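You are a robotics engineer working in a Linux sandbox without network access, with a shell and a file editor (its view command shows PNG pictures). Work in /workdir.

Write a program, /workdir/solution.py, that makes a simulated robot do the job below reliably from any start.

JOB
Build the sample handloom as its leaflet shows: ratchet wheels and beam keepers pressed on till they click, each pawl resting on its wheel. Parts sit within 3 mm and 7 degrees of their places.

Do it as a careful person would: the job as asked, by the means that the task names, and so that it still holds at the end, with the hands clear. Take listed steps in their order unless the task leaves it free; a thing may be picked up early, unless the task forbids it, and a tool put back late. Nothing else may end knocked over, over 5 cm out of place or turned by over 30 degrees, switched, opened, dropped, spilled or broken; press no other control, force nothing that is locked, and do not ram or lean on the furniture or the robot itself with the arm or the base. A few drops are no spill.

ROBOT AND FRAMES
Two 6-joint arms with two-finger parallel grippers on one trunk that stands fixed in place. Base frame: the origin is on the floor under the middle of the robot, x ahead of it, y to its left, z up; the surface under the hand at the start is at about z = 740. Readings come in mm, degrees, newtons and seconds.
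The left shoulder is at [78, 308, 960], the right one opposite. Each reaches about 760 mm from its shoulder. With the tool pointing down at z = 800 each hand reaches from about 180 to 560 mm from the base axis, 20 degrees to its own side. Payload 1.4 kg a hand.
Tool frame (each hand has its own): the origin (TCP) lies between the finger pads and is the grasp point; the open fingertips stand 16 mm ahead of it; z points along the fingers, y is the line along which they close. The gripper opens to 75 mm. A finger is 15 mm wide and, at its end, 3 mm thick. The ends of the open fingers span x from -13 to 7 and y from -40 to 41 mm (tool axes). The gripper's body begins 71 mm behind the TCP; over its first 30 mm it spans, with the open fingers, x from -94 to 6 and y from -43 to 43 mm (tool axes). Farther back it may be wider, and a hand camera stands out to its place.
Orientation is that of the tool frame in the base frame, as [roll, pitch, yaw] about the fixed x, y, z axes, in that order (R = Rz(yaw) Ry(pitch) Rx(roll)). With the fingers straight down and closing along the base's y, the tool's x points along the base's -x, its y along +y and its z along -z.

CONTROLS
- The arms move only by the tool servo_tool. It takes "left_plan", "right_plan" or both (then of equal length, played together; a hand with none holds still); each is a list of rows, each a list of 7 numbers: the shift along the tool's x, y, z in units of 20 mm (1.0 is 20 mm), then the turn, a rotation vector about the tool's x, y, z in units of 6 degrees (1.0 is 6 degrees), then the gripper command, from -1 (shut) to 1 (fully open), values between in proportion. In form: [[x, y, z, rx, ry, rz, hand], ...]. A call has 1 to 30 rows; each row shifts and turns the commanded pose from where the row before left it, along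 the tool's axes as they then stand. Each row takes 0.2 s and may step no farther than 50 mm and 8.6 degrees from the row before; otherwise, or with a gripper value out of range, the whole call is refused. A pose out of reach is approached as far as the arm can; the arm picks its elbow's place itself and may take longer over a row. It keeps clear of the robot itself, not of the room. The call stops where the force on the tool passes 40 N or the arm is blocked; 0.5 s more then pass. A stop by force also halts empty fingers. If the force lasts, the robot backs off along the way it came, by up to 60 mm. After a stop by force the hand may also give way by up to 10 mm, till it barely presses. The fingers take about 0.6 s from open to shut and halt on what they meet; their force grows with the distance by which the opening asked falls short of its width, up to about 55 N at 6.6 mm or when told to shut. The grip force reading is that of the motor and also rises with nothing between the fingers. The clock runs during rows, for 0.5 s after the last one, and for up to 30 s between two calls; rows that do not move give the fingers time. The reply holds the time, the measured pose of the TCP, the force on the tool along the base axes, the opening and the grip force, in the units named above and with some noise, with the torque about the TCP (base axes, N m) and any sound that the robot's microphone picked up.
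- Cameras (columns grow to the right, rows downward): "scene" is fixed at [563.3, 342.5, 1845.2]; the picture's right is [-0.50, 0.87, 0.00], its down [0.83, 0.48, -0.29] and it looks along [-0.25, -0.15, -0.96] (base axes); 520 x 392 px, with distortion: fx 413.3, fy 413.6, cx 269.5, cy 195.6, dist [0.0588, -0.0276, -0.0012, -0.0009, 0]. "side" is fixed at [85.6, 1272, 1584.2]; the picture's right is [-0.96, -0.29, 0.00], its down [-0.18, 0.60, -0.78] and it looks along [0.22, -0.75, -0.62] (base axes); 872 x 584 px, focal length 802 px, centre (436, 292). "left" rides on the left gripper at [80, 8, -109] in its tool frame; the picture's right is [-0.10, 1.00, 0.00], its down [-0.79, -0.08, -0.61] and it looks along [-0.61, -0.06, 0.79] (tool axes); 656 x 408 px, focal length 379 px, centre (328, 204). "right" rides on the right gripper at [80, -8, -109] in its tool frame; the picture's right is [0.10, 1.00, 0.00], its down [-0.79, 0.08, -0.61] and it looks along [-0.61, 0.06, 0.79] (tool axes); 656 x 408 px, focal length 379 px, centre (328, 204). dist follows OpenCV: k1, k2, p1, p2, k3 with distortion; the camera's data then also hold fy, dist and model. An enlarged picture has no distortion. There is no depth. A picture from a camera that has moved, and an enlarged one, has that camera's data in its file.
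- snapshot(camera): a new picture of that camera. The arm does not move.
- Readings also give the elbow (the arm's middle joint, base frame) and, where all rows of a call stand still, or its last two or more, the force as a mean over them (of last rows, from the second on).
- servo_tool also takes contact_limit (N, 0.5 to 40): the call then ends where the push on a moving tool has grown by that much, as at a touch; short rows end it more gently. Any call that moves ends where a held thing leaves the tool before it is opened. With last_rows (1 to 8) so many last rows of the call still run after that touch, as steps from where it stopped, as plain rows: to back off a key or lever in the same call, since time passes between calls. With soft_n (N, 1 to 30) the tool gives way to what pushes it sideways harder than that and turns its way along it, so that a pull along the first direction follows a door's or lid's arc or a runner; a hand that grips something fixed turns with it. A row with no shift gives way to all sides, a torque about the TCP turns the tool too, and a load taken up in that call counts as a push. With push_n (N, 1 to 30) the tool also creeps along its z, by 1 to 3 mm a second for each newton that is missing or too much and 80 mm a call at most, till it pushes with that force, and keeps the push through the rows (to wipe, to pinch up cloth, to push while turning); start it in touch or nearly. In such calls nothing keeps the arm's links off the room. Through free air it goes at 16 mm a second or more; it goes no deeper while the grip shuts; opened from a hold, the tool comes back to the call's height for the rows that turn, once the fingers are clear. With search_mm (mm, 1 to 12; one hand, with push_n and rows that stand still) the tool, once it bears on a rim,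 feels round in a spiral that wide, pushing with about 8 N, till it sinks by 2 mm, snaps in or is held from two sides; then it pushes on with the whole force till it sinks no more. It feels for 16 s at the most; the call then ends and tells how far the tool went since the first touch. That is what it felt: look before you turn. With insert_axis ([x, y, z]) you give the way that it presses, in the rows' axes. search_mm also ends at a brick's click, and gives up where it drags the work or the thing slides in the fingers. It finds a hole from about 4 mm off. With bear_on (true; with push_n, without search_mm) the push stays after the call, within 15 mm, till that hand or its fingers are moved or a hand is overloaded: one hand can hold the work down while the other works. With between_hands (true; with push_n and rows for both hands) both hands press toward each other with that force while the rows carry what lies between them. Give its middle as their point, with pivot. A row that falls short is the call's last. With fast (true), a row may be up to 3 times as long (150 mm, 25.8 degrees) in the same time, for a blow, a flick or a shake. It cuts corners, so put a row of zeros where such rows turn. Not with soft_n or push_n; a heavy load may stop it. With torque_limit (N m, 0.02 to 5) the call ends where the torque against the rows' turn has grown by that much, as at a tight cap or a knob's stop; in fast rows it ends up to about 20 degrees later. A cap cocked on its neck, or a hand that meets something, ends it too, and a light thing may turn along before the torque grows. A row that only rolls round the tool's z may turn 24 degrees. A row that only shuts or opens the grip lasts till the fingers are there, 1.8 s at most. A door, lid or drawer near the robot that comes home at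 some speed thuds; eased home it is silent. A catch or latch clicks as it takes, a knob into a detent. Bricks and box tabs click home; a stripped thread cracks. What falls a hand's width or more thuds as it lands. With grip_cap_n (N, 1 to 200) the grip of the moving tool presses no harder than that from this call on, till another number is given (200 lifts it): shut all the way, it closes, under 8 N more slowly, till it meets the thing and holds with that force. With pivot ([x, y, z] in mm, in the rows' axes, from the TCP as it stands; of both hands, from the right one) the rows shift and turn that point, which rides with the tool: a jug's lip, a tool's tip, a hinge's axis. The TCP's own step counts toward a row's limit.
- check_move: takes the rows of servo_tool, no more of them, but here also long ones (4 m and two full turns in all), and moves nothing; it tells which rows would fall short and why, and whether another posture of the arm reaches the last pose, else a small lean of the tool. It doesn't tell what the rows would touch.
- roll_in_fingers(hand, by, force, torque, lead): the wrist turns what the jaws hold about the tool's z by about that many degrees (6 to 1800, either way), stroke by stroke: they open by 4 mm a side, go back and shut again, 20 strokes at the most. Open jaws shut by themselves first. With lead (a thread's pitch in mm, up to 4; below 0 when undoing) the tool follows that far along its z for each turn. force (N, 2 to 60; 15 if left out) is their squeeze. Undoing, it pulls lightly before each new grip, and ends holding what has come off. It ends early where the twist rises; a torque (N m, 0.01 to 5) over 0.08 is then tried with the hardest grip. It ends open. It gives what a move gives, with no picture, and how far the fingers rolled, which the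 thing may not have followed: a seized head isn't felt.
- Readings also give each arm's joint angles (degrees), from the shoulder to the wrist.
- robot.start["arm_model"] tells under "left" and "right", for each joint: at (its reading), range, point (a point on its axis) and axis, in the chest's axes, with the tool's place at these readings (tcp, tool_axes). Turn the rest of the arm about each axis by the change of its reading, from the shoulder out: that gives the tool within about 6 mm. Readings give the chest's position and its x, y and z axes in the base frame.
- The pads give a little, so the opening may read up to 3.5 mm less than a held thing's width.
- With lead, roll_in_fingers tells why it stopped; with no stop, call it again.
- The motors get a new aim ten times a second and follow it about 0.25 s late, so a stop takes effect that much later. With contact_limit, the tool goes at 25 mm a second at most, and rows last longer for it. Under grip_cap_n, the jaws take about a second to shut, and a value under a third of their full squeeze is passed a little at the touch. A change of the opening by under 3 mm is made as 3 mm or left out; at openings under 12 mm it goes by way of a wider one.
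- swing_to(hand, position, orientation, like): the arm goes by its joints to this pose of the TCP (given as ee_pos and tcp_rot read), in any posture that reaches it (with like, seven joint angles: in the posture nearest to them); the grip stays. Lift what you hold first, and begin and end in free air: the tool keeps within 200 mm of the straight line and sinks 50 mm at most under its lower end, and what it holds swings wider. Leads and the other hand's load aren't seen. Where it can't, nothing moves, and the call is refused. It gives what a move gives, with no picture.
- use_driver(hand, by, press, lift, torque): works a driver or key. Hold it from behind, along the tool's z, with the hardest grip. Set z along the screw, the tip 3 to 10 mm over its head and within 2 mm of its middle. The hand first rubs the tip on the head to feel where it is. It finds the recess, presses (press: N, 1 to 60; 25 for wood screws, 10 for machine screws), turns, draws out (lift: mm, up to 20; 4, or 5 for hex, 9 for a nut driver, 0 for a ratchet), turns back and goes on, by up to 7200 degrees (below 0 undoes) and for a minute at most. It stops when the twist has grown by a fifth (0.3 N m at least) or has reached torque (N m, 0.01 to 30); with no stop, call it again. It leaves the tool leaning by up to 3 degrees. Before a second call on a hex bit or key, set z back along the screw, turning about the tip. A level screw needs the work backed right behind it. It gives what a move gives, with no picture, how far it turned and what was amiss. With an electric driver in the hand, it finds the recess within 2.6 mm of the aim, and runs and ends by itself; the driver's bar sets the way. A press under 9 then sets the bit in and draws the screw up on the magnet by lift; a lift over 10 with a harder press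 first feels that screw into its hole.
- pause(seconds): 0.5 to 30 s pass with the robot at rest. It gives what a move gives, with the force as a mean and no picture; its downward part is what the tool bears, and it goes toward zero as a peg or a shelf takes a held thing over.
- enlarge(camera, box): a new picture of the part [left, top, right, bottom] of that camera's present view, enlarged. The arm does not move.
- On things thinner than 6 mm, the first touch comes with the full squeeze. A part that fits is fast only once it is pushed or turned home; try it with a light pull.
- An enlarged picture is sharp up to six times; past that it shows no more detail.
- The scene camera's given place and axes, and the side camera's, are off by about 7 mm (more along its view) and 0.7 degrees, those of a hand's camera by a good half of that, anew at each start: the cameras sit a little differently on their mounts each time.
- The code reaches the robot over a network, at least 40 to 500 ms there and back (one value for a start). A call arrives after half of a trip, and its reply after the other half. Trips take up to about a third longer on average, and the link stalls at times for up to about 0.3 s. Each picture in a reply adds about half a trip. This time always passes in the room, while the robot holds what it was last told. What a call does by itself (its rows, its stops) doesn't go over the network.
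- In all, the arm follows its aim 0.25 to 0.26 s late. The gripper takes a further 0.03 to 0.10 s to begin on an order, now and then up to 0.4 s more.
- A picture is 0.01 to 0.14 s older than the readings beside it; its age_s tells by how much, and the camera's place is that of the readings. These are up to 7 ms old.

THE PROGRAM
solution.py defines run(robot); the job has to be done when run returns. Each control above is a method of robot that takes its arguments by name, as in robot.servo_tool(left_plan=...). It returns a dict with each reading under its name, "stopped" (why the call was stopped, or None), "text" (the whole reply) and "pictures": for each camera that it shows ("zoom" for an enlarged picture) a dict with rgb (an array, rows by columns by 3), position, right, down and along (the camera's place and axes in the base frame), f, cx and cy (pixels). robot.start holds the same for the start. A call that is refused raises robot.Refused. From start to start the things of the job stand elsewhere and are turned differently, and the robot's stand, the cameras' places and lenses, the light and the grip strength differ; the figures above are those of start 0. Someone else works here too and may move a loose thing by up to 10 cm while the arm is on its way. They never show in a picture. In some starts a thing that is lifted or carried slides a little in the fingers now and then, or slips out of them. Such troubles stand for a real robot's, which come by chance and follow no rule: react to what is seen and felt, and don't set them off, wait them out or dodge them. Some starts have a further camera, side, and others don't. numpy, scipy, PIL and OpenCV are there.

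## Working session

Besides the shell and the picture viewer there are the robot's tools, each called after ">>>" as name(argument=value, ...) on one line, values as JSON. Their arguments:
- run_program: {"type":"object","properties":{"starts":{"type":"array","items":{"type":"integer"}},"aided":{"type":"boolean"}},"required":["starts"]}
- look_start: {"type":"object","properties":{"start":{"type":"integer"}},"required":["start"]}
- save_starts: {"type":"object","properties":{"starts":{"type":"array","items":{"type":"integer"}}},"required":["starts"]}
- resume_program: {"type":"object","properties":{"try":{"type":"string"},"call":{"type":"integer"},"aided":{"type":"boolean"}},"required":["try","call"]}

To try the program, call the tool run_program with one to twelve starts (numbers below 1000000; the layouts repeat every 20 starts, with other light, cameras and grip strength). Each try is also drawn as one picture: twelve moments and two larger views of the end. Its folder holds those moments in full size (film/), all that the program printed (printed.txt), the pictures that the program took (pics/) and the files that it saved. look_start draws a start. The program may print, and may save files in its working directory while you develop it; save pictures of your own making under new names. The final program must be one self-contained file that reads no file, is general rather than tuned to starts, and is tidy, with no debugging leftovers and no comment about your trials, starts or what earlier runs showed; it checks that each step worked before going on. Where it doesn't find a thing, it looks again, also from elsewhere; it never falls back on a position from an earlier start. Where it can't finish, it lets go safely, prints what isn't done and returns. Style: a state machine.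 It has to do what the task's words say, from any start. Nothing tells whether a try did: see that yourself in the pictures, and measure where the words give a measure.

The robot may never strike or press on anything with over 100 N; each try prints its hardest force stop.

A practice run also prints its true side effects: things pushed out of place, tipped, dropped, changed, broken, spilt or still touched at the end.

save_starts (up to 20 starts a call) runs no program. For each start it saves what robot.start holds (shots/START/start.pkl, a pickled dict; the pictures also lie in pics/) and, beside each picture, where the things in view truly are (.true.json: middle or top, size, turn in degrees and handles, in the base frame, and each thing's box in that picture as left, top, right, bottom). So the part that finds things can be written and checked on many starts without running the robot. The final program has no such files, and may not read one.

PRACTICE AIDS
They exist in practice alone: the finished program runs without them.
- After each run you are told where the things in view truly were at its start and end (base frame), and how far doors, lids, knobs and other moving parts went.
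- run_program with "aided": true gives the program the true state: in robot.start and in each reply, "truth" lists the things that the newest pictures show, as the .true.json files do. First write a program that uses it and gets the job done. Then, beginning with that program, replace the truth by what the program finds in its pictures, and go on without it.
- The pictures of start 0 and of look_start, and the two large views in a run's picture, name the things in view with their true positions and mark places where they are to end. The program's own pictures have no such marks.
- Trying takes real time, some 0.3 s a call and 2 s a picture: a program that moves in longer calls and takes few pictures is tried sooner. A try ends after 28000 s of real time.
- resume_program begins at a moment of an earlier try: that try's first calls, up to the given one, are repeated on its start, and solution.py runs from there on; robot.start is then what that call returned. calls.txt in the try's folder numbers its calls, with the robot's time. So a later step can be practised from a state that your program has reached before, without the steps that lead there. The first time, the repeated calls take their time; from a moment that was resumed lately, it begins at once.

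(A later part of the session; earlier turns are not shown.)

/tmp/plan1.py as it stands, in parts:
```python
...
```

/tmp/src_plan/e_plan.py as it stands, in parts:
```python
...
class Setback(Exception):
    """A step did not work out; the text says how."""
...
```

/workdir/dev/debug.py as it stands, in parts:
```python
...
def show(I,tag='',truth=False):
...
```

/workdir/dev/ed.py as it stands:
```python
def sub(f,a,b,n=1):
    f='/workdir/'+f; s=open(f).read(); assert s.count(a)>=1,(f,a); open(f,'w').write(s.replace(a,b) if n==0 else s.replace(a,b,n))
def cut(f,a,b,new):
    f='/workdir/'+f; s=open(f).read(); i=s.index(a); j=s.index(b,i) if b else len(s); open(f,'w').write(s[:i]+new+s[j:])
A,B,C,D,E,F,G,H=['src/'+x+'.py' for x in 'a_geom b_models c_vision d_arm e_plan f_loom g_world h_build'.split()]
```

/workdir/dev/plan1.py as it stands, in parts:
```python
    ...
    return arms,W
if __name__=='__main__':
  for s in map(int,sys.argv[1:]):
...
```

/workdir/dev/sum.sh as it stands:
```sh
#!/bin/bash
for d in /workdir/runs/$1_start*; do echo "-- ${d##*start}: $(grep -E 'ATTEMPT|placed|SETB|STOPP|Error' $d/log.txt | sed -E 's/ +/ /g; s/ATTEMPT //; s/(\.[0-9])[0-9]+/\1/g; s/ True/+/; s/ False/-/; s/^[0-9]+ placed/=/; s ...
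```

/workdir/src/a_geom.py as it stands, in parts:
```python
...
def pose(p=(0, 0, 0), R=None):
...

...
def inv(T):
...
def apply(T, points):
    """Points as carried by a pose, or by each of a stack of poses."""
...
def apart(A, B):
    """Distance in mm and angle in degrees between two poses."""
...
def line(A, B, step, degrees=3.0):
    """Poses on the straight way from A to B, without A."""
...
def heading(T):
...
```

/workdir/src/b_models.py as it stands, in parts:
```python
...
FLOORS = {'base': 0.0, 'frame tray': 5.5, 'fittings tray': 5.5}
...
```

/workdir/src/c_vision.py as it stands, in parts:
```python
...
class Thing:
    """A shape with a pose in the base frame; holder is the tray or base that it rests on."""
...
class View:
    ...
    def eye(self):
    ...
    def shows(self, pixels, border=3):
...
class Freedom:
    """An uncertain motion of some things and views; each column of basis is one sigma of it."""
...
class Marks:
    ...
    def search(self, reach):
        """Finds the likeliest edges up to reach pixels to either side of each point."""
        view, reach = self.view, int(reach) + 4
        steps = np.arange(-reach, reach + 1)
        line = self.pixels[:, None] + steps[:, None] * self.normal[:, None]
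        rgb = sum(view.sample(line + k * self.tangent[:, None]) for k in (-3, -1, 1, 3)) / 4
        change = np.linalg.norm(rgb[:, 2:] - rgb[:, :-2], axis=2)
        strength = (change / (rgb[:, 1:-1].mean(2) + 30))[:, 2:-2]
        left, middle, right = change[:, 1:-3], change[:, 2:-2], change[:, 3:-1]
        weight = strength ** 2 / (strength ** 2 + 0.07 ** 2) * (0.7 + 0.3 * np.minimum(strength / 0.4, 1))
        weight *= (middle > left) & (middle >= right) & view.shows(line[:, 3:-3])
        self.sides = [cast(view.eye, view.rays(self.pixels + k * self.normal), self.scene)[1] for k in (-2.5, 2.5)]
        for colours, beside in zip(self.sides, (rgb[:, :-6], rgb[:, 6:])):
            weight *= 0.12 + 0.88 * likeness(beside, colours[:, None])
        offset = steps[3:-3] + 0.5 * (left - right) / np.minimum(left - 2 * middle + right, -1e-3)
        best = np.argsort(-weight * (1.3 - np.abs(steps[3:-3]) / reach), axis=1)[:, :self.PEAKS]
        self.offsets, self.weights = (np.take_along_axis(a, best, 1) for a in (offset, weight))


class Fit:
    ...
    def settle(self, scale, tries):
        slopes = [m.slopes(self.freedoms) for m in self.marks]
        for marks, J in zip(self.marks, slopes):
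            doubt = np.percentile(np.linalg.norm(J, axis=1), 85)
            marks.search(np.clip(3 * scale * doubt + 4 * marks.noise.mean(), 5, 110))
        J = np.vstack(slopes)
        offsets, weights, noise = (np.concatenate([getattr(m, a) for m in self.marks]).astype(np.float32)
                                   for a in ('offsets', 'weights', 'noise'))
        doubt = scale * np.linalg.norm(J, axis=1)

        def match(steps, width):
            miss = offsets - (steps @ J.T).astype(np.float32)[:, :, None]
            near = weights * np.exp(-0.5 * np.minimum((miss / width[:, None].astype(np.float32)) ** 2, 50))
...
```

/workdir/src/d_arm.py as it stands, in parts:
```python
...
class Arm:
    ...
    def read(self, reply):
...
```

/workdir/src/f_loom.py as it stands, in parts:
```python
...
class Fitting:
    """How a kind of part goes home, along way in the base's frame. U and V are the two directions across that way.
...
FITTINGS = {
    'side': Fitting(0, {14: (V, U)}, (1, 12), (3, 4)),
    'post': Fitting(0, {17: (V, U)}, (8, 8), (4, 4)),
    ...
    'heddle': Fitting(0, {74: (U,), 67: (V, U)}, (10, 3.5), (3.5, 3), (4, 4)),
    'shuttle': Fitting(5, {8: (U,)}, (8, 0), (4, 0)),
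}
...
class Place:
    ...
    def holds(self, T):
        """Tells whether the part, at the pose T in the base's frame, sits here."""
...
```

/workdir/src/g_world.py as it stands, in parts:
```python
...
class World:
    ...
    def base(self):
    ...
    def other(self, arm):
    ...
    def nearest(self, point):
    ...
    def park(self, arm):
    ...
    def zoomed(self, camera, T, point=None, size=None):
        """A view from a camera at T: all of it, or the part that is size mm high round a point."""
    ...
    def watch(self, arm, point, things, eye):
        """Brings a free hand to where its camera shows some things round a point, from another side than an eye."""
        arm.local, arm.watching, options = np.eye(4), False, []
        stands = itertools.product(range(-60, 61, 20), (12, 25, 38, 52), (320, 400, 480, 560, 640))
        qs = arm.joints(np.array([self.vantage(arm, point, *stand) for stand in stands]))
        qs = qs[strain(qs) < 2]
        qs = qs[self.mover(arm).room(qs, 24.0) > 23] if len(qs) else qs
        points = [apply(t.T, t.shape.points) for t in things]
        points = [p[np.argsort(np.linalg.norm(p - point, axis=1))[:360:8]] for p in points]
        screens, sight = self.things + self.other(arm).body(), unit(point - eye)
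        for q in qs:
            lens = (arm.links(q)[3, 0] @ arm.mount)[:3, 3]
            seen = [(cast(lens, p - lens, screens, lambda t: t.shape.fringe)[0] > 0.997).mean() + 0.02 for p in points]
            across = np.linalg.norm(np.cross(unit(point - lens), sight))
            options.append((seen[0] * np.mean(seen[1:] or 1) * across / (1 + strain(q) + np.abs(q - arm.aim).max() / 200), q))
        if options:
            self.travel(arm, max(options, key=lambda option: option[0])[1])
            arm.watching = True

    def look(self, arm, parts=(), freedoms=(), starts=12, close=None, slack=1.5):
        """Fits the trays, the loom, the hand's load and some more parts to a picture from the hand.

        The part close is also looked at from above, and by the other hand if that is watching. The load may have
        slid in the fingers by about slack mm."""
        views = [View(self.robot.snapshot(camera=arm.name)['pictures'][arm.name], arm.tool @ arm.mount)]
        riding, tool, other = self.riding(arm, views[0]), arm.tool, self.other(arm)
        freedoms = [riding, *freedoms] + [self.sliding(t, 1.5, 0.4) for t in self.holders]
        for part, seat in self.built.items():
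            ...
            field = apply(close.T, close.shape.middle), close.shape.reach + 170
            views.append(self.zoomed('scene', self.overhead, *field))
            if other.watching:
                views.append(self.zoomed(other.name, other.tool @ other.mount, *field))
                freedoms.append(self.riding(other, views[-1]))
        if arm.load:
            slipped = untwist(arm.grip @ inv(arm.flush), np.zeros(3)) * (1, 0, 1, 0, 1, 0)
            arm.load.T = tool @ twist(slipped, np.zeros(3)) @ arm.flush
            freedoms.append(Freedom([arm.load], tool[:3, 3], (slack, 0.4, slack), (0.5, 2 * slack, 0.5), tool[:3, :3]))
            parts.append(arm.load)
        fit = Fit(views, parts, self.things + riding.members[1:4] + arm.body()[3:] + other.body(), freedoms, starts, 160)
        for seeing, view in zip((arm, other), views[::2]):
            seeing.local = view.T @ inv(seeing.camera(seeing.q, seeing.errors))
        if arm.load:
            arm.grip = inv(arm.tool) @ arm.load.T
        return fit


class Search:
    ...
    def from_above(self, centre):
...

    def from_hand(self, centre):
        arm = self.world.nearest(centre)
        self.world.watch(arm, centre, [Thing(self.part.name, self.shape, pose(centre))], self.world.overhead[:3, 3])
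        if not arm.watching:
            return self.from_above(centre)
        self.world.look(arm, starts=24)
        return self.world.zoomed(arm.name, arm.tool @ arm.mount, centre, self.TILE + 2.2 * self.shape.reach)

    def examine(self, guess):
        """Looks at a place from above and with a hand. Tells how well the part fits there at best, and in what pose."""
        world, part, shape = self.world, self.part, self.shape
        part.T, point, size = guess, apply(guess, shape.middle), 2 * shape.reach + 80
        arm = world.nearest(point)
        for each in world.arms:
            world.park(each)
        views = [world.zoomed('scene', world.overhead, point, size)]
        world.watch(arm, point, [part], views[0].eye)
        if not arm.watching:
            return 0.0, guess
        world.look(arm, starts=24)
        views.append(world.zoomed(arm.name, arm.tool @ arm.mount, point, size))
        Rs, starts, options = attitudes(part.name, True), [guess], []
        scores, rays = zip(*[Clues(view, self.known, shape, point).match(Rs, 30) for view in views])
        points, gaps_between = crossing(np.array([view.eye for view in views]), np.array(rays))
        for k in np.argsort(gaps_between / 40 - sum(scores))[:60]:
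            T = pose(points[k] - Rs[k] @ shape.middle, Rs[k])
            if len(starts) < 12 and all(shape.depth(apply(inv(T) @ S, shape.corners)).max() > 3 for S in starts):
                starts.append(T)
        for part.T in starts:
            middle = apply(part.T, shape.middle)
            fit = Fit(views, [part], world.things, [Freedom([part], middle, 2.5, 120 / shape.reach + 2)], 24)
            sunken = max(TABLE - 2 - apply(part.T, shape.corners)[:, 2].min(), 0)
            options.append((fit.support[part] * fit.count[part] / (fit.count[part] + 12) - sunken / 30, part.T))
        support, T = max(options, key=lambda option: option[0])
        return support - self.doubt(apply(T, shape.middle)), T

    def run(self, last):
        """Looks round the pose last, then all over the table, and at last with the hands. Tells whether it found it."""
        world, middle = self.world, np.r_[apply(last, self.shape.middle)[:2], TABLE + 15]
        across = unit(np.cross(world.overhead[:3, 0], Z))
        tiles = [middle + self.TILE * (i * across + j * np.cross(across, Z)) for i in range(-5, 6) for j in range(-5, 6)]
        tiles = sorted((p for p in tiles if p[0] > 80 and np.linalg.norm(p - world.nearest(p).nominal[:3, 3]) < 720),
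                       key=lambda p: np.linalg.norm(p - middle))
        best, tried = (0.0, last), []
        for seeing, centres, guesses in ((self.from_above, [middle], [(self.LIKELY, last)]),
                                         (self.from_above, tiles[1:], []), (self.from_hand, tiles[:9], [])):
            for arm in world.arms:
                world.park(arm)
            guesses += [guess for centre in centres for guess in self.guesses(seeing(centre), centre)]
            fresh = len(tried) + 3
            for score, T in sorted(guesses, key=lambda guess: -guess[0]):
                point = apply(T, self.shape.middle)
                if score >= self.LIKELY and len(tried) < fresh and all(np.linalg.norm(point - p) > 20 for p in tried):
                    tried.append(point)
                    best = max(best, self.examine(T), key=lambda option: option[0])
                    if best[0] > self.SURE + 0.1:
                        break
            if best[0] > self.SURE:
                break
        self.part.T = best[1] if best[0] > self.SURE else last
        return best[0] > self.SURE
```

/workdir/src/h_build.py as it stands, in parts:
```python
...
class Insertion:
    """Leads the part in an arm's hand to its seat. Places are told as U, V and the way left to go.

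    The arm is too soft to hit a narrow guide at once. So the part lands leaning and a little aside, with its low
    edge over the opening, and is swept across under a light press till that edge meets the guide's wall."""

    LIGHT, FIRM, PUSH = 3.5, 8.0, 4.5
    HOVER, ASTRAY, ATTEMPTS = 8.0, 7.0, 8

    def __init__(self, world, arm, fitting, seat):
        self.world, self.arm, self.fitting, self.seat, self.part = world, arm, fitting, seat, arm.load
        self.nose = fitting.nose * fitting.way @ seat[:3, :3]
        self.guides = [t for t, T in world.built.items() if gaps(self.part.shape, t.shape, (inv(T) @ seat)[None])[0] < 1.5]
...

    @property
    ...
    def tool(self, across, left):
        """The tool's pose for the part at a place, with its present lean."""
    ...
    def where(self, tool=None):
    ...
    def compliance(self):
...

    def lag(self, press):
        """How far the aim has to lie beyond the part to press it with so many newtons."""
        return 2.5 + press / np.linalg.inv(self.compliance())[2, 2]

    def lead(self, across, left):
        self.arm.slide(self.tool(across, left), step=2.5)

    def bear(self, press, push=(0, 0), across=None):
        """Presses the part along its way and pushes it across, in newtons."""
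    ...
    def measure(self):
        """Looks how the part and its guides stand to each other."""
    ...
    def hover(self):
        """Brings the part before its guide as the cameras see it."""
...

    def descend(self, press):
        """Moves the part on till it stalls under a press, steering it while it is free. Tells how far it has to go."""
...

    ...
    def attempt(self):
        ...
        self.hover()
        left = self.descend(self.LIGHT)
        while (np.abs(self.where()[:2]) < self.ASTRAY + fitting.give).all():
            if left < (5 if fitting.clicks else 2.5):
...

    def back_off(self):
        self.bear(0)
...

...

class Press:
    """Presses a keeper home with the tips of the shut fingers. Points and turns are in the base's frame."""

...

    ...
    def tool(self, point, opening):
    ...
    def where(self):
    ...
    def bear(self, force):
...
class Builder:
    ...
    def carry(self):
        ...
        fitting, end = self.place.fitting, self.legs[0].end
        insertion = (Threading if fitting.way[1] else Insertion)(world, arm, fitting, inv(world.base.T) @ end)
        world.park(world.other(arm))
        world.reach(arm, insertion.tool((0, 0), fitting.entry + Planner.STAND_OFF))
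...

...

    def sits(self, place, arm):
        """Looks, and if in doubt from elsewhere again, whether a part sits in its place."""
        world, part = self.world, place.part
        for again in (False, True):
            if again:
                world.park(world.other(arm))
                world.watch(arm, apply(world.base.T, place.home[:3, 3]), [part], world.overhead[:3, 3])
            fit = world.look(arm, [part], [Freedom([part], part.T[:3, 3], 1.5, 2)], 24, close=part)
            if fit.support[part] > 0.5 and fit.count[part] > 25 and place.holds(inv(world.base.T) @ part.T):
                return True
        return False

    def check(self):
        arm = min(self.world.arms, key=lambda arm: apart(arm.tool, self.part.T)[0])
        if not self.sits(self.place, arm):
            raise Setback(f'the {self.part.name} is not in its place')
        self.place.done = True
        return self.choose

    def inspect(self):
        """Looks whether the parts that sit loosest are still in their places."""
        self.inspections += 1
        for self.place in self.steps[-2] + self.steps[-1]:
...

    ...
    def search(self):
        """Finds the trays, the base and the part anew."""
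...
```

View /workdir/v/a.png

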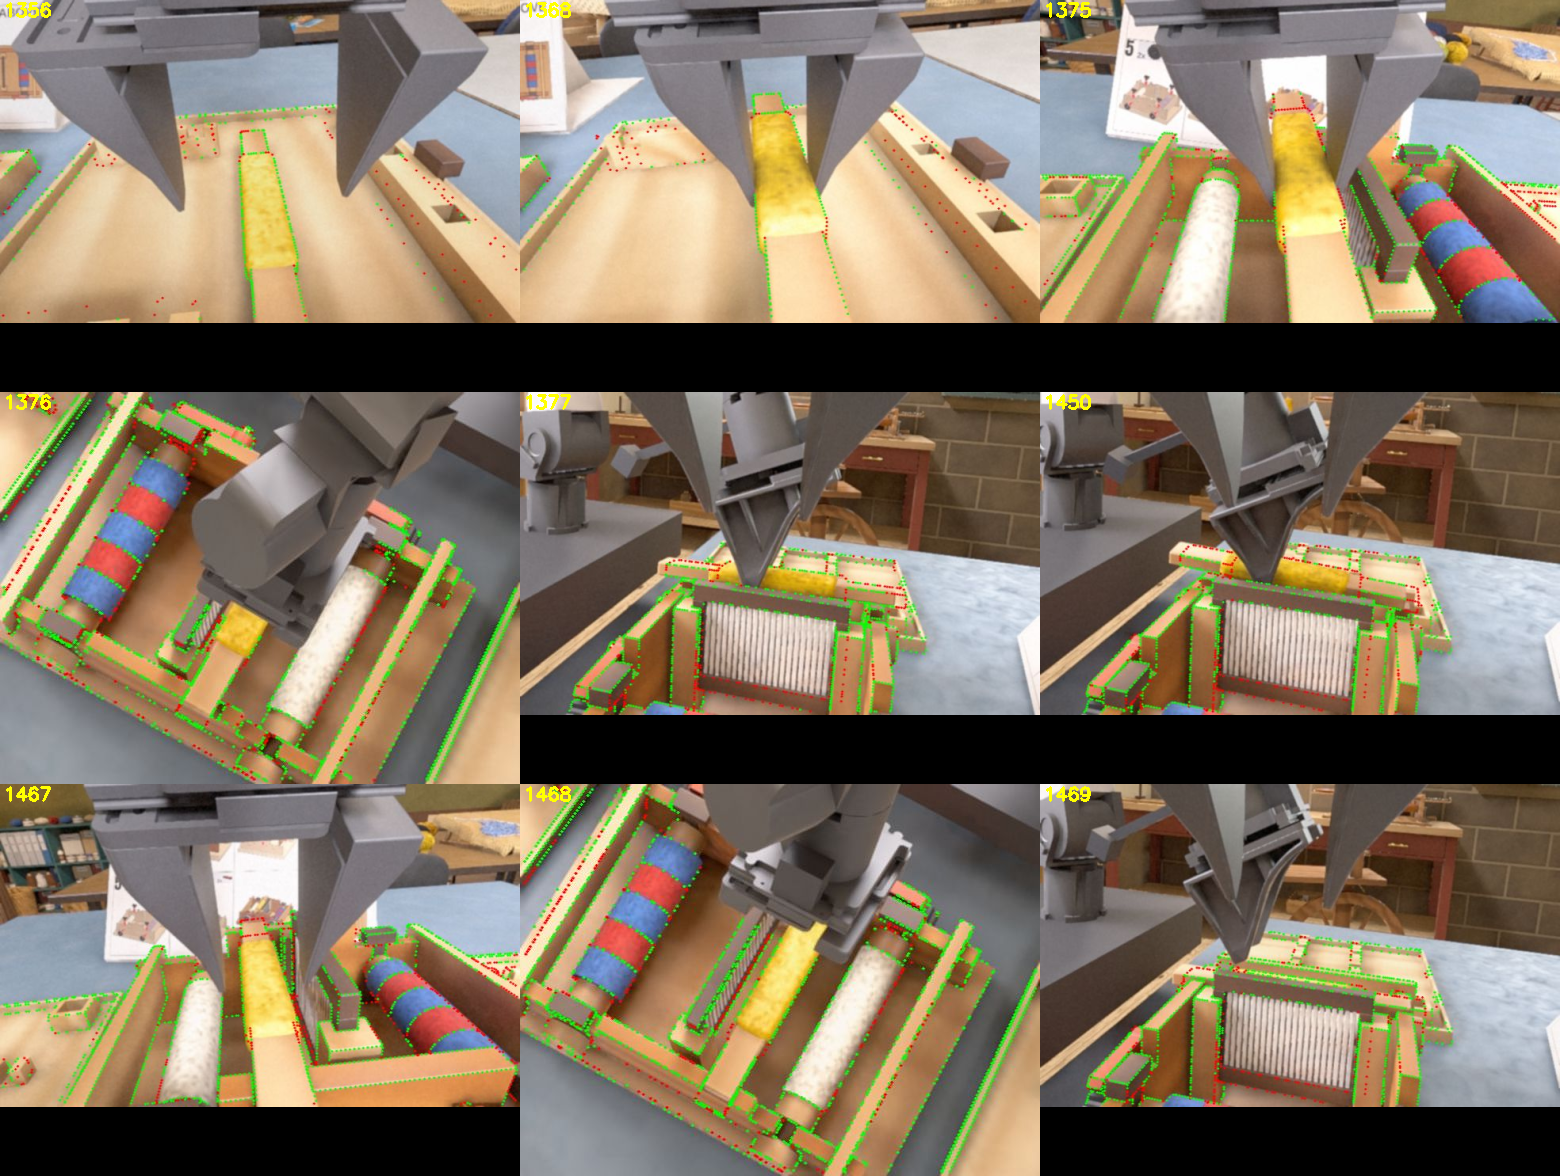

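```bash
cd /workdir && dev/sum.sh 019 600; for r in 019_start3 019_start13; do echo "#### $r"; grep -E "^[0-9]+ +(L at|B[0-9]|hover|ATTEMPT|== insert)" runs/$r/log.txt | sed -E 's/ F \[.*//; s/ +/ /g; s/\[ /[/g' | awk '/== insert/{n++} n<=2' | cut -c1-70 | paste - - - | cut -c1-200 | head -60; done
```

```text
-- 0: 104 plain-;162 plain-;185 plain+= 1.2 0.4;258 pinned-;277 pinned+= 0.6 0.3;334 post+= 1.2 0.2;415 post+= 0.6 0.4;484 rail-;528 rail-;568 rail+= 0.7 0.3;620 rail+= 0.8 0.2;668 cloth+= 0.6 0.2;721 warp+= 1.3 0.1;727 SETBACK no way to bring the wheel to its place;
-- 10: 102 plain-;130 plain-;153 plain+= 0.9 0.3;190 STOPPED stopped in row 1 (left hand): the force on the tool passed its limit at 46 N (;190 SETBACK the left arm was stopped: stopped in row 1 (left hand): the force on the tool ;
-- 13: 71 plain-;92 plain-;147 plain-;159 plain-;172 plain-;205 plain+= 0.7 0.2;269 pinned-;309 pinned-;344 pinned-;394 pinned+= 0.5 0.3;478 post-;534 post-;567 post+= 0.2 0.9;665 post+= 1.1 0.5;732 rail-;772 rail+= 0.2 0.2;832 rail-;871 rail-;896 rail+= 0.8 0.0;947 cloth+= 0.6 0.3;991 warp+= 1.3 0.2;997 SETBACK no way to bring the wheel to its place;
-- 15: 92 plain-;147 plain-;204 plain+= 0.5 0.1;249 pinned+= 1.4 0.5;319 post+= 0.8 0.8;408 post-;435 post-;467 post+= 0.5 0.2;517 rail+= 1.4 0.4;583 rail-;628 rail-;655 rail+= 1.0 0.4;701 cloth+= 2.0 0.3;754 warp+= 1.1 0.1;760 SETBACK no way to bring the wheel to its place;
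-- 3: 67 plain-;87 plain-;121 plain+= 1.2 0.2;172 pinned+= 0.6 0.3;250 post-;283 post+= 0.5 0.1;328 post+= 1.6 1.0;376 rail+= 1.0 1.7;438 rail-;468 rail+= 0.4 0.5;516 cloth+= 1.2 0.2;565 warp+= 1.2 0.1;571 SETBACK no way to bring the wheel to its place;
-- 4: 57 plain-;106 plain-;130 plain-;159 plain-;219 plain-;240 plain+= 0.9 0.1;319 pinned-;358 pinned-;409 pinned-;428 pinned+= 0.5 0.2;483 post+= 0.9 0.9;568 post+= 1.0 0.2;621 rail+= 0.5 0.2;640 STOPPED stopped in row 1 (left hand): the held thing left the tool; the commanded pose;640 SETBACK the left arm was stopped: stopped in row 1 (left hand): the held thing left th;
#### 019_start3
48 == insert plain side clock 117 real 102	58 hover [-1 1] at [1.8 -4.4 22.9] tilt [-12. -0.7 0.2]	59 L at [5.3 -3.7 21.3] tilt [-11.9 -1.3 0.1]
60 L at [4. -3.5 17.9] tilt [-11.9 -1.2 0.2]	61 L at [4.7 -3.8 16.8] tilt [-11.9 -1.3 0.1]	62 L at [5. -3.8 16.1] tilt [-11.9 -1.3 0.2]
63 B4[0. 0.6] at [4. -0.8 14.4] tilt [-11.3 -1.1 -0.4]	64 B4[0. 1.2] at [5.2 1.2 13.8] tilt [-10.9 -1.2 -0.5]	65 B4[0. 1.7] at [5.2 1.7 13.7] tilt [-10.9 -1.2 -0.3]
66 L at [8.6 0.6 13.1] tilt [-0.6 -1.5 -0.4]	67 L at [8.7 0.5 12.9] tilt [-0.5 -1.5 -0.3]	67 ATTEMPT plain side False
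68 B0 at [8.9 0.3 14. ] tilt [-0.3 -1.3 -0.1]	69 L at [6.8 -0.1 22.2] tilt [-0.4 -0.6 0.1]	75 hover [-1 -1] at [3. 3.1 23. ] tilt [11.8 -1.1 -0.2]
76 L at [4.7 3.6 20.4] tilt [11.7 -1.4 -0.2]	77 L at [3.3 4. 17.1] tilt [11.8 -1.3 -0.3]	78 L at [3.5 4. 16.7] tilt [11.8 -1.3 -0.3]
79 L at [4.3 3.8 15. ] tilt [11.8 -1.4 -0.3]	80 L at [4.9 4.6 14. ] tilt [11.9 -1.5 -0.3]	81 B4[-0. -0.6] at [5.4 1.9 13.6] tilt [11.4 -1.5 0.2]
82 B4[-0. -1.2] at [6.6 -0.1 13. ] tilt [11.1 -1.7 0.3]	83 B4[-0. -1.7] at [6.8 -0.8 12.9] tilt [11. -1.7 0.2]	84 L at [11.9 -0.2 10.7] tilt [0.8 -2.2 0.1]
85 L at [12.8 -0.1 8.8] tilt [0.7 -3.1 0. ]	86 L at [16.2 -0.3 7.1] tilt [0.5 -3.2 0.1]	87 L at [16. -1.1 6.3] tilt [0.6 -3.1 -0. ]
87 ATTEMPT plain side False	88 B0 at [21.8 -0.7 9.1] tilt [0.6 -1.5 -0.1]	89 L at [20. 0.2 21. ] tilt [0.7 -0. -0.1]
95 hover [1 1] at [-3.5 -4.5 23.2] tilt [-11.9 1.3 -0.3]	96 L at [-1.2 -3.3 20.3] tilt [-11.8 0.9 -0.2]	97 L at [-3.6 -3.8 16.1] tilt [-11.8 1.1 -0.2]
98 L at [-1.2 -3.4 14.8] tilt [-11.8 0.8 -0.2]	99 L at [0.7 -2.8 13.5] tilt [-11.7 0.3 -0.3]	100 L at [0.7 -3. 13.3] tilt [-11.7 0.3 -0.3]
101 B4[0. 0.6] at [0. -1. 13.1] tilt [-11.3 0.7 -0.4]	102 B4[0. 1.2] at [-0.1 -0.5 12.5] tilt [-11.3 0.8 -0.5]	103 B4[0. 1.7] at [-0.3 0.2 12.4] tilt [-11.3 0.9 -0.4]
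104 B4[0. 2.2] at [-0.5 0.6 12.4] tilt [-11.3 1. -0.5]	105 L at [0. -1.4 13.6] tilt [-0.8 1. -0.3]	106 L at [0.1 -1.4 13.4] tilt [-0.7 1. -0.3]
107 B4[0.4 0. ] at [-0.3 -2.2 13.8] tilt [-0.4 1. -0.4]	108 B4[0.7 0. ] at [0.1 -2.2 14. ] tilt [-0.3 0.9 -0.3]	109 B4[1.1 0. ] at [0.1 -1.4 13.4] tilt [-0. 0.9 -0.3]
110 B4[1.4 0. ] at [0.5 -1.3 13. ] tilt [0. 0.9 -0.4]	111 L at [0.4 -1.1 12.3] tilt [0.1 0.5 -0.5]	112 L at [0.6 -0.9 11.9] tilt [0.2 0.4 -0.4]
113 B4[-0. -0.7] at [0.3 -1.3 12.1] tilt [-0.1 0.2 -0.3]	114 L at [0.3 -0.9 11.3] tilt [0.2 0.1 -0.3]	115 L at [-2.3 -1.6 6.9] tilt [0.1 0.4 -0.3]
116 L at [-2.7 -1.3 6.4] tilt [0.1 0.5 -0.3]	117 B4[-0.4 -0. ] at [-3.9 -0.7 6.4] tilt [0.1 0.4 -0.1]	118 L at [-1.6 -0.5 4.3] tilt [0.1 -0.3 -0.1]
119 L at [-0.3 -0.4 2.2] tilt [0. -0.3 -0.1]	120 L at [1.1 -0.3 -0.2] tilt [0. -0.5 -0.1]	121 L at [0.9 -0.9 -0.5] tilt [0. -0.5 -0.2]
121 ATTEMPT plain side True	122 B2 at [1.3 -0.9 0. ] tilt [-0.1 -0.2 -0.1]	149 == insert pinned side clock 265 real 244
156 hover [-1 1] at [4.3 -4.2 25. ] tilt [-12.1 -1.3 -0. ]	157 L at [2.9 -4.2 19.7] tilt [-12.1 -1.3 -0. ]	158 L at [3.9 -4.2 19.3] tilt [-12.1 -1.5 -0. ]
159 L at [4.2 -4.2 17.2] tilt [-12.1 -1.5 -0. ]	160 L at [4.3 -4.3 16.8] tilt [-12.1 -1.5 -0. ]	161 B4[0. 0.6] at [2.4 0.3 13.6] tilt [-11.4 -0.9 0.3]
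162 B4[0. 1.1] at [2.4 0.4 12.3] tilt [-11.1 -0.9 0.3]	163 L at [2.1 -0.6 10.8] tilt [-0.8 -1.3 0. ]	164 L at [1.3 -0.4 8.2] tilt [-0.7 -1.3 0. ]
165 L at [-1. 0.3 5.9] tilt [-0.5 -0.2 0.2]	166 L at [-0.9 0.3 5.9] tilt [-0.5 -0.2 0.2]	167 B4[-0.4 -0. ] at [-3.9 -1.4 5.8] tilt [-0.4 0.5 -0.1]
168 B4[-0.8 -0. ] at [-3.8 -0.7 5.5] tilt [-0.5 0.5 -0. ]	169 L at [-2.5 -1.7 5. ] tilt [-0.5 -0.1 -0.1]	170 L at [-0.3 -2. 1.7] tilt [-0.7 -0.6 -0.2]
171 L at [0.7 -2.3 -0.4] tilt [-0.7 -0.7 -0.2]	172 L at [0.7 -2.2 -0.5] tilt [-0.7 -0.7 -0.2]	172 ATTEMPT pinned side True
173 B2 at [1.6 -1.1 1.1] tilt [-0. -0.2 0.2]		
#### 019_start13
42 == insert plain side clock 88 real 87	50 hover [1 -1] at [-1.9 4.1 24.5] tilt [12.4 1. 0.2]	51 L at [-3.7 3.3 21.3] tilt [12. 1.1 0.1]
52 L at [-3.7 4.6 18.5] tilt [12.1 1.1 0.2]	53 L at [-2.5 5.2 17. ] tilt [12.3 1.1 0. ]	54 L at [-0.6 6.8 15.1] tilt [12.5 0.7 -0.1]
55 L at [0.3 7. 14.8] tilt [12.6 0.5 -0.1]	56 B4[-0. -0.4] at [1. 4.1 14.3] tilt [11.5 0.4 0.7]	57 B4[-0. -0.8] at [0.7 3.6 13.9] tilt [11.4 0.6 0.7]
58 B4[-0. -1.1] at [1. 2.9 14. ] tilt [11.2 0.5 1. ]	59 B4[-0. -1.4] at [0.6 2.1 13.6] tilt [10.9 0.6 1.2]	60 B4[-0. -1.8] at [0.7 1.8 13.4] tilt [10.7 0.5 1.1]
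61 B4[-0. -2.1] at [0.5 1.5 13.7] tilt [10.8 0.5 1.1]	62 B4[-0. -2.4] at [0.6 1.4 12.9] tilt [10.9 0.4 1.1]	63 L at [1.3 5.1 14. ] tilt [1.2 0.7 -0.1]
64 L at [1.3 5.4 13.7] tilt [1.2 0.7 -0.1]	65 L at [1.3 5.4 13.5] tilt [1.2 0.7 -0.1]	66 B4[0.5 0. ] at [2.9 5.3 14.3] tilt [-0. 0.8 -0.1]
67 B4[0.9 0. ] at [4.6 5.3 14. ] tilt [-0. 0.7 -0.3]	68 B4[1.3 0. ] at [5. 5.2 13.9] tilt [-0.1 0.6 -0.4]	69 L at [4. 6.7 13.8] tilt [0.6 0.6 0.1]
70 L at [4.1 6.7 13.5] tilt [0.6 0.6 0.1]	71 L at [3.8 7. 13.5] tilt [0.9 0.5 0.1]	71 ATTEMPT plain side False
72 B0 at [4.4 11. 16.9] tilt [0.9 0.4 -0.1]	73 L at [4.2 15.4 27. ] tilt [1. 0.4 -0.1]	78 hover [-1 -1] at [3.5 3.7 24.5] tilt [12.1 -1.1 -0.1]
79 L at [3.6 4.8 22.8] tilt [12.4 -1.2 -0. ]	80 L at [4.3 5.1 17. ] tilt [12.5 -1.2 -0.1]	81 L at [3.6 6.2 15.6] tilt [12.8 -1. 0.2]
82 B4[-0. -0.4] at [2.3 3.6 13.8] tilt [11.6 -0.6 0.6]	83 B4[-0. -0.8] at [3.4 2.9 13.5] tilt [11.5 -0.6 0.4]	84 B4[-0. -1.1] at [4.4 2.3 13.7] tilt [11.3 -0.6 0.4]
85 B4[-0. -1.4] at [3.3 2. 13.3] tilt [11.4 -0.6 0.5]	86 B4[-0. -1.8] at [3.7 1.6 13.2] tilt [11.4 -0.6 0.4]	87 B4[-0. -2.1] at [5.1 -0.1 12.3] tilt [10.8 -1. 0.5]
88 B4[-0. -2.4] at [5.6 -0.9 12. ] tilt [10.9 -1.1 0.3]	89 L at [9.2 -0.4 10.6] tilt [0.9 -1.4 0.2]	90 L at [9.4 -0.3 9.9] tilt [0.6 -1.6 0.1]
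91 L at [9.8 -0.5 6.7] tilt [0.6 -1.5 0.1]	92 L at [9.9 -0.7 6.7] tilt [0.6 -1.5 0.1]	92 ATTEMPT plain side False
93 B0 at [12.5 -0.8 11.1] tilt [0.1 -0.6 -0.1]	94 L at [14.8 2. 23.8] tilt [0.4 -0.5 -0. ]	104 hover [1 -1] at [-2.8 4.9 25.6] tilt [12.3 0.9 0.1]
105 L at [-2.4 4.7 20.4] tilt [12.3 0.9 0.1]	106 L at [-2.8 4.9 17.2] tilt [12.3 0.9 0.1]	107 L at [-1.9 5.3 15.6] tilt [12.5 0.7 -0.1]
108 L at [-1.9 6. 14.6] tilt [12.7 0.5 0.1]	109 L at [-1.7 6.4 14.5] tilt [12.9 0.4 0.1]	110 B4[-0. -0.4] at [0.1 4.8 13.8] tilt [11.6 0.6 0. ]
111 B4[-0. -0.8] at [0.2 4.4 13.6] tilt [11.5 0.5 0. ]	112 B4[-0. -1.1] at [0.1 4.1 13.4] tilt [11.5 0.6 0.1]	113 B4[-0. -1.4] at [-0.2 4. 13.1] tilt [11.3 0.4 0.2]
114 B4[-0. -1.8] at [0.3 2.4 13.4] tilt [11. 0.4 0.5]	115 B4[-0. -2.1] at [0.1 2.2 13.1] tilt [11.1 0.4 0.4]	116 B4[-0. -2.4] at [-0.1 1.6 12.7] tilt [11. 0.4 0.5]
117 L at [0.5 3.3 14.1] tilt [1.1 0.9 0.2]	118 L at [0.6 3.3 13.7] tilt [0.9 0.9 0.1]	119 L at [0.7 3.4 13.7] tilt [0.9 0.9 0.2]
120 B4[0.5 0. ] at [1.9 3.3 14.4] tilt [-0.1 1. 0.1]	121 L at [0.4 4.7 14.1] tilt [0.4 0.8 0.2]	122 L at [-0.3 4.8 14.2] tilt [0.6 0.7 0.2]
123 L at [-0. 4.7 13.8] tilt [0.6 0.7 0.2]	124 B4[0. 0.4] at [-1.3 5.5 14.4] tilt [0.3 0.7 0.1]	125 L at [-1.2 6.3 14. ] tilt [0.4 0.6 0.4]
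126 L at [-1.3 6.3 13.8] tilt [0.4 0.6 0.4]	127 L at [-1.2 6.5 13.7] tilt [0.6 0.6 0.5]	128 B4[-0.5 -0. ] at [-2. 6.4 14.1] tilt [0.1 0.7 0.3]
129 L at [-1.3 6.7 14.2] tilt [0.6 0.4 0.3]	130 L at [-1.2 6.6 13.8] tilt [0.6 0.4 0.3]	131 L at [-1.3 6.6 13.6] tilt [0.7 0.3 0.3]
132 B4[-0. -0.4] at [0.8 6.6 14.1] tilt [11.9 0.3 0.1]	133 B4[-0. -0.7] at [1.1 5.4 13.8] tilt [11.7 0.3 0.2]	134 B4[-0. -1.1] at [0.3 5.5 13.3] tilt [11.8 0.2 0.2]
135 B4[-0. -1.4] at [1.1 4.7 13.6] tilt [11.8 0.3 0.2]	136 B4[-0. -1.7] at [1.1 3.5 13.6] tilt [11.5 0.3 0.3]	137 B4[-0. -2.1] at [0.8 1. 12.6] tilt [11. 0.3 0.4]
138 B4[-0. -2.4] at [0.8 0.6 12.4] tilt [11. 0.3 0.3]	139 L at [1.6 2. 14. ] tilt [0.8 0.8 0.3]	140 L at [1.5 2. 13.8] tilt [0.8 0.8 0.3]
141 L at [1.7 2. 13.7] tilt [1. 0.8 0.3]	142 B4[0.5 0. ] at [2. 1.7 14.3] tilt [0.4 0.9 0.2]	143 B4[0.9 0. ] at [2.4 1.8 14.6] tilt [0.1 0.8 0.2]
144 B4[1.3 0. ] at [2.7 2. 14.1] tilt [0.1 0.8 0. ]	145 L at [0.8 3.1 14.3] tilt [0.5 0.8 0.2]	146 L at [1.9 2.8 14.2] tilt [0.6 0.7 0.1]
147 L at [2.1 2.9 14.1] tilt [0.9 0.6 0.1]	147 ATTEMPT plain side False	148 B0 at [1. 8. 19.9] tilt [1.5 0.6 -0.1]
149 L at [0.2 10.9 23.9] tilt [0.9 0.7 -0.2]	155 hover [-1 -1] at [2.6 3.8 25.4] tilt [12.2 -1. -0. ]	156 L at [3.5 4.9 23. ] tilt [12.6 -1.1 0. ]
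157 L at [4. 6.8 17.7] tilt [12.7 -1.2 0. ]	158 L at [3.2 7.3 15.9] tilt [12.9 -0.9 0.1]	159 L at [3.3 7.4 15.5] tilt [13. -0.9 0.1]
159 ATTEMPT plain side False	160 B0 at [3.2 7.4 19.4] tilt [12.7 -0.8 0.1]	161 L at [2.5 6.4 23.3] tilt [12.2 -0.7 0.1]
168 hover [1 -1] at [-3. 3.8 24.4] tilt [12.2 1.1 0. ]	169 L at [-2.2 5.4 23. ] tilt [12.6 1.1 -0.1]	170 L at [-1.5 6.1 18.3] tilt [12.7 1. -0.1]
171 L at [-0.4 7.1 16.1] tilt [12.9 0.8 -0.1]	172 L at [0.2 7.3 15.7] tilt [12.9 0.7 -0.1]	172 ATTEMPT plain side False
173 B0 at [1.4 7. 18.2] tilt [12.4 0.8 -0.2]	174 L at [2.7 5. 21.9] tilt [11.9 1. -0.3]	181 hover [-1 -1] at [3.3 2.9 24.8] tilt [12.1 -0.9 0.1]
182 L at [2.8 4.3 21.3] tilt [12. -0.9 -0.1]	183 L at [4.1 5.1 19.2] tilt [12.2 -1. -0.2]	184 L at [2.3 5.8 17.1] tilt [12.3 -1. -0. ]
185 L at [2.4 6.2 16.1] tilt [12.4 -0.9 0. ]	186 B4[-0. -0.4] at [-0.5 1.1 13.3] tilt [11.1 -0.5 -0. ]	187 B4[-0. -0.8] at [-0.4 0.9 12.9] tilt [11. -0.4 -0.1]
188 B4[-0. -1.1] at [0.2 -0.1 11.1] tilt [10.7 -0.4 -0.1]	189 L at [0.4 0.5 9.2] tilt [0.6 -0.4 0.1]	190 L at [1.6 0.4 6.3] tilt [0.5 -0. -0. ]
191 L at [1.9 0.2 5.6] tilt [0.4 -0. -0. ]	192 L at [1.9 0.3 5.7] tilt [0.5 -0. -0. ]	193 B4[-0.5 -0. ] at [1.3 0.5 5.8] tilt [-0.1 0.1 0.1]
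194 B4[-0.9 -0. ] at [1. 0.6 5.8] tilt [-0.2 0.1 0.1]	195 B4[-1.3 -0. ] at [-0.3 0.2 5.5] tilt [-0.2 0.3 0.1]	196 B4[-1.7 -0. ] at [-0.5 0.4 5.8] tilt [-0.2 0.3 0.1]
197 B4[-2.1 -0. ] at [-0.7 0.6 6. ] tilt [-0.2 0.4 0.1]	198 L at [1.8 0.6 5.8] tilt [0.1 -0.1 0.1]	199 L at [1.9 0.5 5.6] tilt [0.1 -0.2 0.1]
200 L at [1.9 0.6 5.4] tilt [0.2 -0.2 0.1]	201 B4[0. 0.4] at [2.2 0.5 6.1] tilt [-0.4 -0.1 0. ]	202 L at [4.2 0. 4.9] tilt [-0.2 -0.5 -0.2]
203 L at [3.7 -0. 1.8] tilt [-0.2 -0.7 -0.1]	204 L at [3.2 0.1 -0.1] tilt [-0.1 -0.7 -0. ]	205 L at [3. 0. -0.2] tilt [-0.1 -0.7 -0. ]
205 ATTEMPT plain side True	206 B2 at [3. -0.3 1.1] tilt [-0.3 -0.6 0. ]	230 == insert pinned side clock 329 real 350
240 hover [1 1] at [-2.1 -2.6 24.9] tilt [-11.8 0.8 0.2]	241 L at [-3.4 -4.6 19.3] tilt [-12.1 0.9 0.2]	242 L at [-2.7 -3.6 17.3] tilt [-11.9 0.8 0.2]
243 L at [-2.5 -2.6 15.1] tilt [-11.9 0.8 0.1]	244 L at [-1.6 -1.7 13.4] tilt [-11.6 0.6 0.2]	245 L at [-1.4 -0.8 13. ] tilt [-11.3 0.5 0.3]
246 L at [-1.9 -0.2 12.8] tilt [-11.3 0.4 0.4]	247 B4[0. 0.4] at [-0.7 0.3 12.3] tilt [-11.8 0.8 -0.2]	248 B4[0. 0.7] at [-2.1 1.1 11.6] tilt [-11.6 1. 0. ]
249 L at [0. 1.9 6.7] tilt [-0. 0.7 0.1]	250 L at [0.4 2.2 6.4] tilt [0.1 0.2 0.2]	251 L at [0.8 2.4 6.4] tilt [0.1 -0. 0.2]
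252 B4[0.6 0. ] at [1.9 1.4 6.7] tilt [-0.3 -0. -0. ]	253 L at [2.2 1.6 6.5] tilt [-0.1 -0. -0. ]	254 L at [2.7 1.4 6.4] tilt [-0.1 -0. -0.1]
255 B4[-0. -0.4] at [2.2 1.2 6.6] tilt [0.2 -0. -0. ]	256 B4[-0. -0.7] at [2.2 0.6 6.5] tilt [-0. 0.1 -0.1]	257 L at [2. 1.9 6.5] tilt [0.4 -0.1 0. ]
258 L at [2.8 1.7 6.4] tilt [0.4 -0.1 -0.1]	259 B4[-0.6 -0. ] at [0.9 1.6 6.7] tilt [0.2 0.1 0.2]	260 B4[-1. -0.] at [0.4 2. 6.2] tilt [0.2 0.2 0.2]
261 L at [1.7 2.2 6.5] tilt [0.1 -0.2 0.1]	262 L at [1.7 2.2 6.4] tilt [0.1 -0.2 0.1]	263 B4[0. 0.4] at [2.3 1.6 6.6] tilt [0.1 -0.1 -0.1]
264 B4[0. 0.7] at [1.6 2.7 6.5] tilt [-0. -0.1 -0. ]	265 L at [2.1 2.3 6.4] tilt [-0.1 -0.1 0.1]	266 L at [2.5 2. 6.4] tilt [-0.1 -0.1 -0. ]
267 B4[0.6 0. ] at [3.4 1.1 6.7] tilt [-0.2 -0.2 -0.1]	268 L at [3.6 1.4 6.7] tilt [-0.1 -0.2 -0. ]	269 L at [3.8 1.4 6.5] tilt [-0.1 -0.2 -0. ]
269 ATTEMPT pinned side False	270 B0 at [3.7 1.3 6.9] tilt [-0.1 -0.1 -0. ]	271 L at [3.1 -0.3 19.3] tilt [-0.6 0.1 0.1]
279 hover [1 -1] at [-3.8 3.2 23.6] tilt [11.7 1.4 -0. ]	280 L at [-2.7 4.4 20.3] tilt [12. 1.3 -0.1]	281 L at [-3.3 4.3 17.8] tilt [11.9 1.3 -0. ]
282 L at [-1.7 5.5 16.6] tilt [12.2 1.1 -0.1]	283 L at [0.1 6.6 15.3] tilt [12.3 0.7 -0.2]	284 B4[-0. -0.4] at [0.2 4. 14.6] tilt [11.5 0.6 0.3]
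285 B4[-0. -0.8] at [-0. 3.7 14.6] tilt [11.3 0.7 0.3]	286 B4[-0. -1.1] at [-0.2 2.1 13.6] tilt [11. 0.7 0.9]	287 B4[-0. -1.4] at [-0.3 1.8 13.5] tilt [10.8 0.8 0.9]
288 B4[-0. -1.8] at [-0.5 1.8 13. ] tilt [10.9 0.8 0.9]	289 B4[-0. -2.1] at [-0.6 1.5 13. ] tilt [10.9 0.9 0.9]	290 B4[-0. -2.4] at [-0.9 1.1 12.9] tilt [10.6 1. 0.9]
```

```bash
cd /workdir && rm -rf src_old4 && cp -r src src_old5 && cat > /tmp/e.py <<'E'
exec(open('dev/ed.py').read())
# ---- contact phase
cut(H,"    def lag(self, press):","    def lead(","")
cut(H,"    def descend(self, press):","    def back_off",'''    def descend(self, press, free=False):
        """Moves the part on till it stalls under a press, and tells how far it has to go.

        While it is free it is steered. Against a stop, that would drag it sideways, so there it is pressed."""
        fitting, at, aim = self.fitting, self.where(), self.where(self.arm.aimed)
        start, across, left, stalls = at[2], aim[:2], aim[2], 0
        while at[2] > -3 and stalls < 2:
            self.leaning &= at[2] > fitting.levels - 4
            if free:
                across = self.spot + np.clip(across + 0.6 * (self.spot - at[:2]) - self.spot, -3, 3)
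                left -= np.clip(min(abs(left - level) for level in (*fitting.rims, fitting.short)) / 2, 2.5, 12)
                self.lead(across, left)
                at = self.where()
                free = at[2] - left < (3 if at[2] < fitting.entry + 2 else 6)
            else:
                if at[2] < start - 5:
                    press = self.FIRM if at[2] < min(fitting.rims) - 4 else self.LIGHT
                self.bear(press)
                before, at = at, self.where()
                across, left, free = at[:2], at[2] - 0.5, at[2] < before[2] - 2.5
                stalls = 0 if at[2] < before[2] - 0.8 else stalls + 1
        return at[2]

    def sweep(self, axis, sign, beyond):
        """Pushes the part across till it sinks or stays at least so far beyond its middle, and sets it upright."""
        way, softness, give = np.eye(2)[axis] * sign, self.compliance()[axis, axis], self.fitting.give[axis]
        start, trail = self.where(), [-np.inf] * 2
        for offset in np.arange(1, 16) * max(3.5, 0.5 * softness):
            self.bear(self.LIGHT, offset / softness * way, start[:2])
            at = self.where()
            trail.append(at[:2] @ way)
            stays = trail[-1] > beyond + give and trail[-1] - trail[-3] < 1.0
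            hard = offset - (trail[-1] - start[:2] @ way) > self.PUSH * softness
            if at[2] < start[2] - 3.5 or stays or hard or trail[-1] > self.ASTRAY + give - 3:
                break
        self.bear(self.LIGHT + 1.5, 0.8 * way)
        self.leaning[axis] = False
        self.bear(self.LIGHT + 1.5, 0.8 * way)

    def attempt(self):
        """Lands the part and sweeps it over each rim that stops it. Tells whether it got home."""
        fitting = self.fitting
        queues = {rim: [(axes[k:], sign, beyond) for sign, beyond in ((1, 0.5), (-1, -1), (1, 2.5)) for k in range(len(axes))]
                  for rim, axes in fitting.rims.items()}
        self.hover()
        left = self.descend(self.LIGHT, free=True)
        while (np.abs(self.where()[:2]) < self.ASTRAY + fitting.give).all():
            if left < (5 if fitting.clicks else 2.5):
                return True
            rim = min(queues, key=lambda level: abs(level - left))
            if not queues[rim] or left > rim + 9:
                break
            axes, sign, beyond = queues[rim].pop(0)
            self.leaning[list(axes)] = sign > 0 and left > rim - 2.5
            self.sweep(axes[0], sign * self.signs[axes[0]], beyond)
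            left = self.descend(self.FIRM)
        return False

''')
sub(H,"HOVER, ASTRAY, ATTEMPTS = 8.0, 7.0, 8","HOVER, ASTRAY, ATTEMPTS = 8.0, 8.0, 8")
sub(H,"""        self.descend(self.LIGHT)
        self.measure()""","""        self.descend(self.LIGHT, free=True)
        self.measure()""")
sub(H,'''class Press:''','''class Laying(Insertion):
    """Lays the shuttle into its notches. Nothing guides it along its length, so it is set right by sight."""

    def ease(self):
        self.leaning[:] = False
        self.bear(0)
        self.arm.settle(self.tool((0, 0), 3), 1.5, tries=1)
        self.measure()
        self.arm.settle(self.tool((0, 0), 2.5), 1.0, tries=2)
        self.lead(self.where(self.arm.aimed)[:2], -1.5)


class Press:''')
sub(H,"""        insertion = (Threading if fitting.way[1] else Insertion)(world, arm, fitting, inv(world.base.T) @ end)
""","""        manner = {'wheel': Threading, 'pawl': Threading, 'shuttle': Laying}.get(self.part.name, Insertion)
        insertion = manner(world, arm, fitting, inv(world.base.T) @ end)
""")
sub(F,"'side': Fitting(0, {14: (V, U)}, (1, 12), (3, 4)),","'side': Fitting(0, {14: (V, U), 7: (U,)}, (1, 12), (3, 4), (4, 0)),")
sub(F,"'shuttle': Fitting(5, {8: (U,)}, (8, 0), (4, 0)),","'shuttle': Fitting(5, {8: (U,)}, (8, 0), (4, 0), (2, 4)),")
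# ---- fits along long parts
sub(C,'''up to reach pixels to either side of each point."""
        view, reach = self.view, int(reach) + 4
        steps = np.arange(-reach, reach + 1)
''','''up to so many pixels to either side of each point."""
        view, reach = self.view, reach.astype(int)[:, None] + 4
        steps = np.arange(-reach.max(), reach.max() + 1)
''')
sub(C,"view.shows(line[:, 3:-3])\n","view.shows(line[:, 3:-3]) & (np.abs(steps[3:-3]) < reach - 2)\n")
sub(C,'''            doubt = np.percentile(np.linalg.norm(J, axis=1), 85)
            marks.search(np.clip(3 * scale * doubt + 4 * marks.noise.mean(), 5, 110))''','''            doubt = np.linalg.norm(J, axis=1)
            marks.search(np.clip(3 * scale * np.maximum(doubt, np.percentile(doubt, 85)) + 4 * marks.noise.mean(), 5, 110))''')
sub(G,'''            freedoms.append(Freedom([arm.load], tool[:3, 3], (slack, 0.4, slack), (0.5, 2 * slack, 0.5), tool[:3, :3]))
''','''            along_x, _, along_z = slack + 0.012 * np.ptp(apply(arm.grip, arm.load.shape.corners), axis=0)
            freedoms.append(Freedom([arm.load], tool[:3, 3], (along_x, 0.4, along_z), (0.5, 2 * slack, 0.5), tool[:3, :3]))
''')
cut(H,"    def sits(self, place, arm):","    def inspect",'''    def sits(self, place, arm):
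        """Looks, and if in doubt from elsewhere again, whether a part sits in its place.

        A part that has clicked home may lie hidden under others."""
        world, part = self.world, place.part
        for again in (False, True):
            if again:
                arm = world.show(apply(world.base.T, place.home[:3, 3]), part) or arm
            play = Freedom([part], part.T[:3, 3], 1.5 + 0.015 * (part.shape.high - part.shape.low), 2, part.T[:3, :3])
            fit = world.look(arm, [part], [play], 32, close=part)
            if fit.support[part] > 0.5 and fit.count[part] > 25 and place.holds(inv(world.base.T) @ part.T):
                return True
        return fit.count[part] <= 25 and place.fitting.clicks

    def check(self):
        arm = min(self.world.arms, key=lambda arm: apart(arm.tool, self.part.T)[0])
        if not self.sits(self.place, arm):
            raise Setback(f'the {self.part.name} is not in its place')
        self.place.done = True
        return self.choose

''')
sub(G,"itertools.product(range(-60, 61, 20), (12, 25, 38, 52), (320, 400, 480, 560, 640))","itertools.product(range(-100, 101, 20), (12, 25, 38, 52, 68), (250, 320, 400, 480, 560, 640))")
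sub(G,'''    def look(self, arm, parts=()''','''    def show(self, point, thing):
        """Parks the hands and has one of them watch a thing round a point. Tells which, if either can."""
        for arm in self.arms:
            self.park(arm)
        for arm in (self.nearest(point), self.other(self.nearest(point))):
            self.watch(arm, point, [thing], self.overhead[:3, 3])
            if arm.watching:
                return arm
        return None

    def look(self, arm, parts=()''')
cut(G,"    def from_hand(self, centre):","    def examine",'''    def from_hand(self, centre):
        arm = self.world.show(centre, Thing(self.part.name, self.shape, pose(centre)))
        if not arm:
            return self.from_above(centre)
        self.world.look(arm, starts=24)
        return self.world.zoomed(arm.name, arm.tool @ arm.mount, centre, self.TILE + 2.2 * self.shape.reach)

''')
sub(G,'''        arm = world.nearest(point)
        for each in world.arms:
            world.park(each)
        views = [world.zoomed('scene', world.overhead, point, size)]
        world.watch(arm, point, [part], views[0].eye)
        if not arm.watching:
''','''        for arm in world.arms:
            world.park(arm)
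        views = [world.zoomed('scene', world.overhead, point, size)]
        arm = world.show(point, part)
        if not arm:
''')
E
python3 /tmp/e.py && python3 dev/mk.py "stop=s.setbacks>1 or (s.place and s.place.kind.endswith('beam'))" && cat > dev/t.py <<'E'
exec(open('dev/plan1.py').read().split("if __name__")[0])
im=np.full((4*330,5*330,3),255,np.uint8)
for s in range(20):
    arms,W=world(s); o=np.array([s%5*330,s//5*330])
    px=lambda p:(o+np.c_[(800-p[:,1])/4.2+0,(900-p[:,0])/3.0*3/4.2+60]).astype(np.int32)
    for t in W:
        if t.name in FLOORS or t.name in('trunk','leaflet'):
            cv2.polylines(im,[cv2.convexHull(px(apply(t.T,t.shape.corners)))],True,(0,0,255) if t.name=='base' else (0,0,0),1)
    for a in arms: cv2.circle(im,tuple(px(a.nominal[None,:3,3])[0].tolist()),4,(255,0,0),-1)
    b=W[0].T; cv2.putText(im,'%d: %d %d %d'%(s,b[0,3],b[1,3],heading(b)),tuple((o+[5,40]).tolist()),0,.6,(0,0,0),1)
cv2.imwrite('v/a.png',im)
E
python3 dev/t.py
```

```text
2454 lines
```

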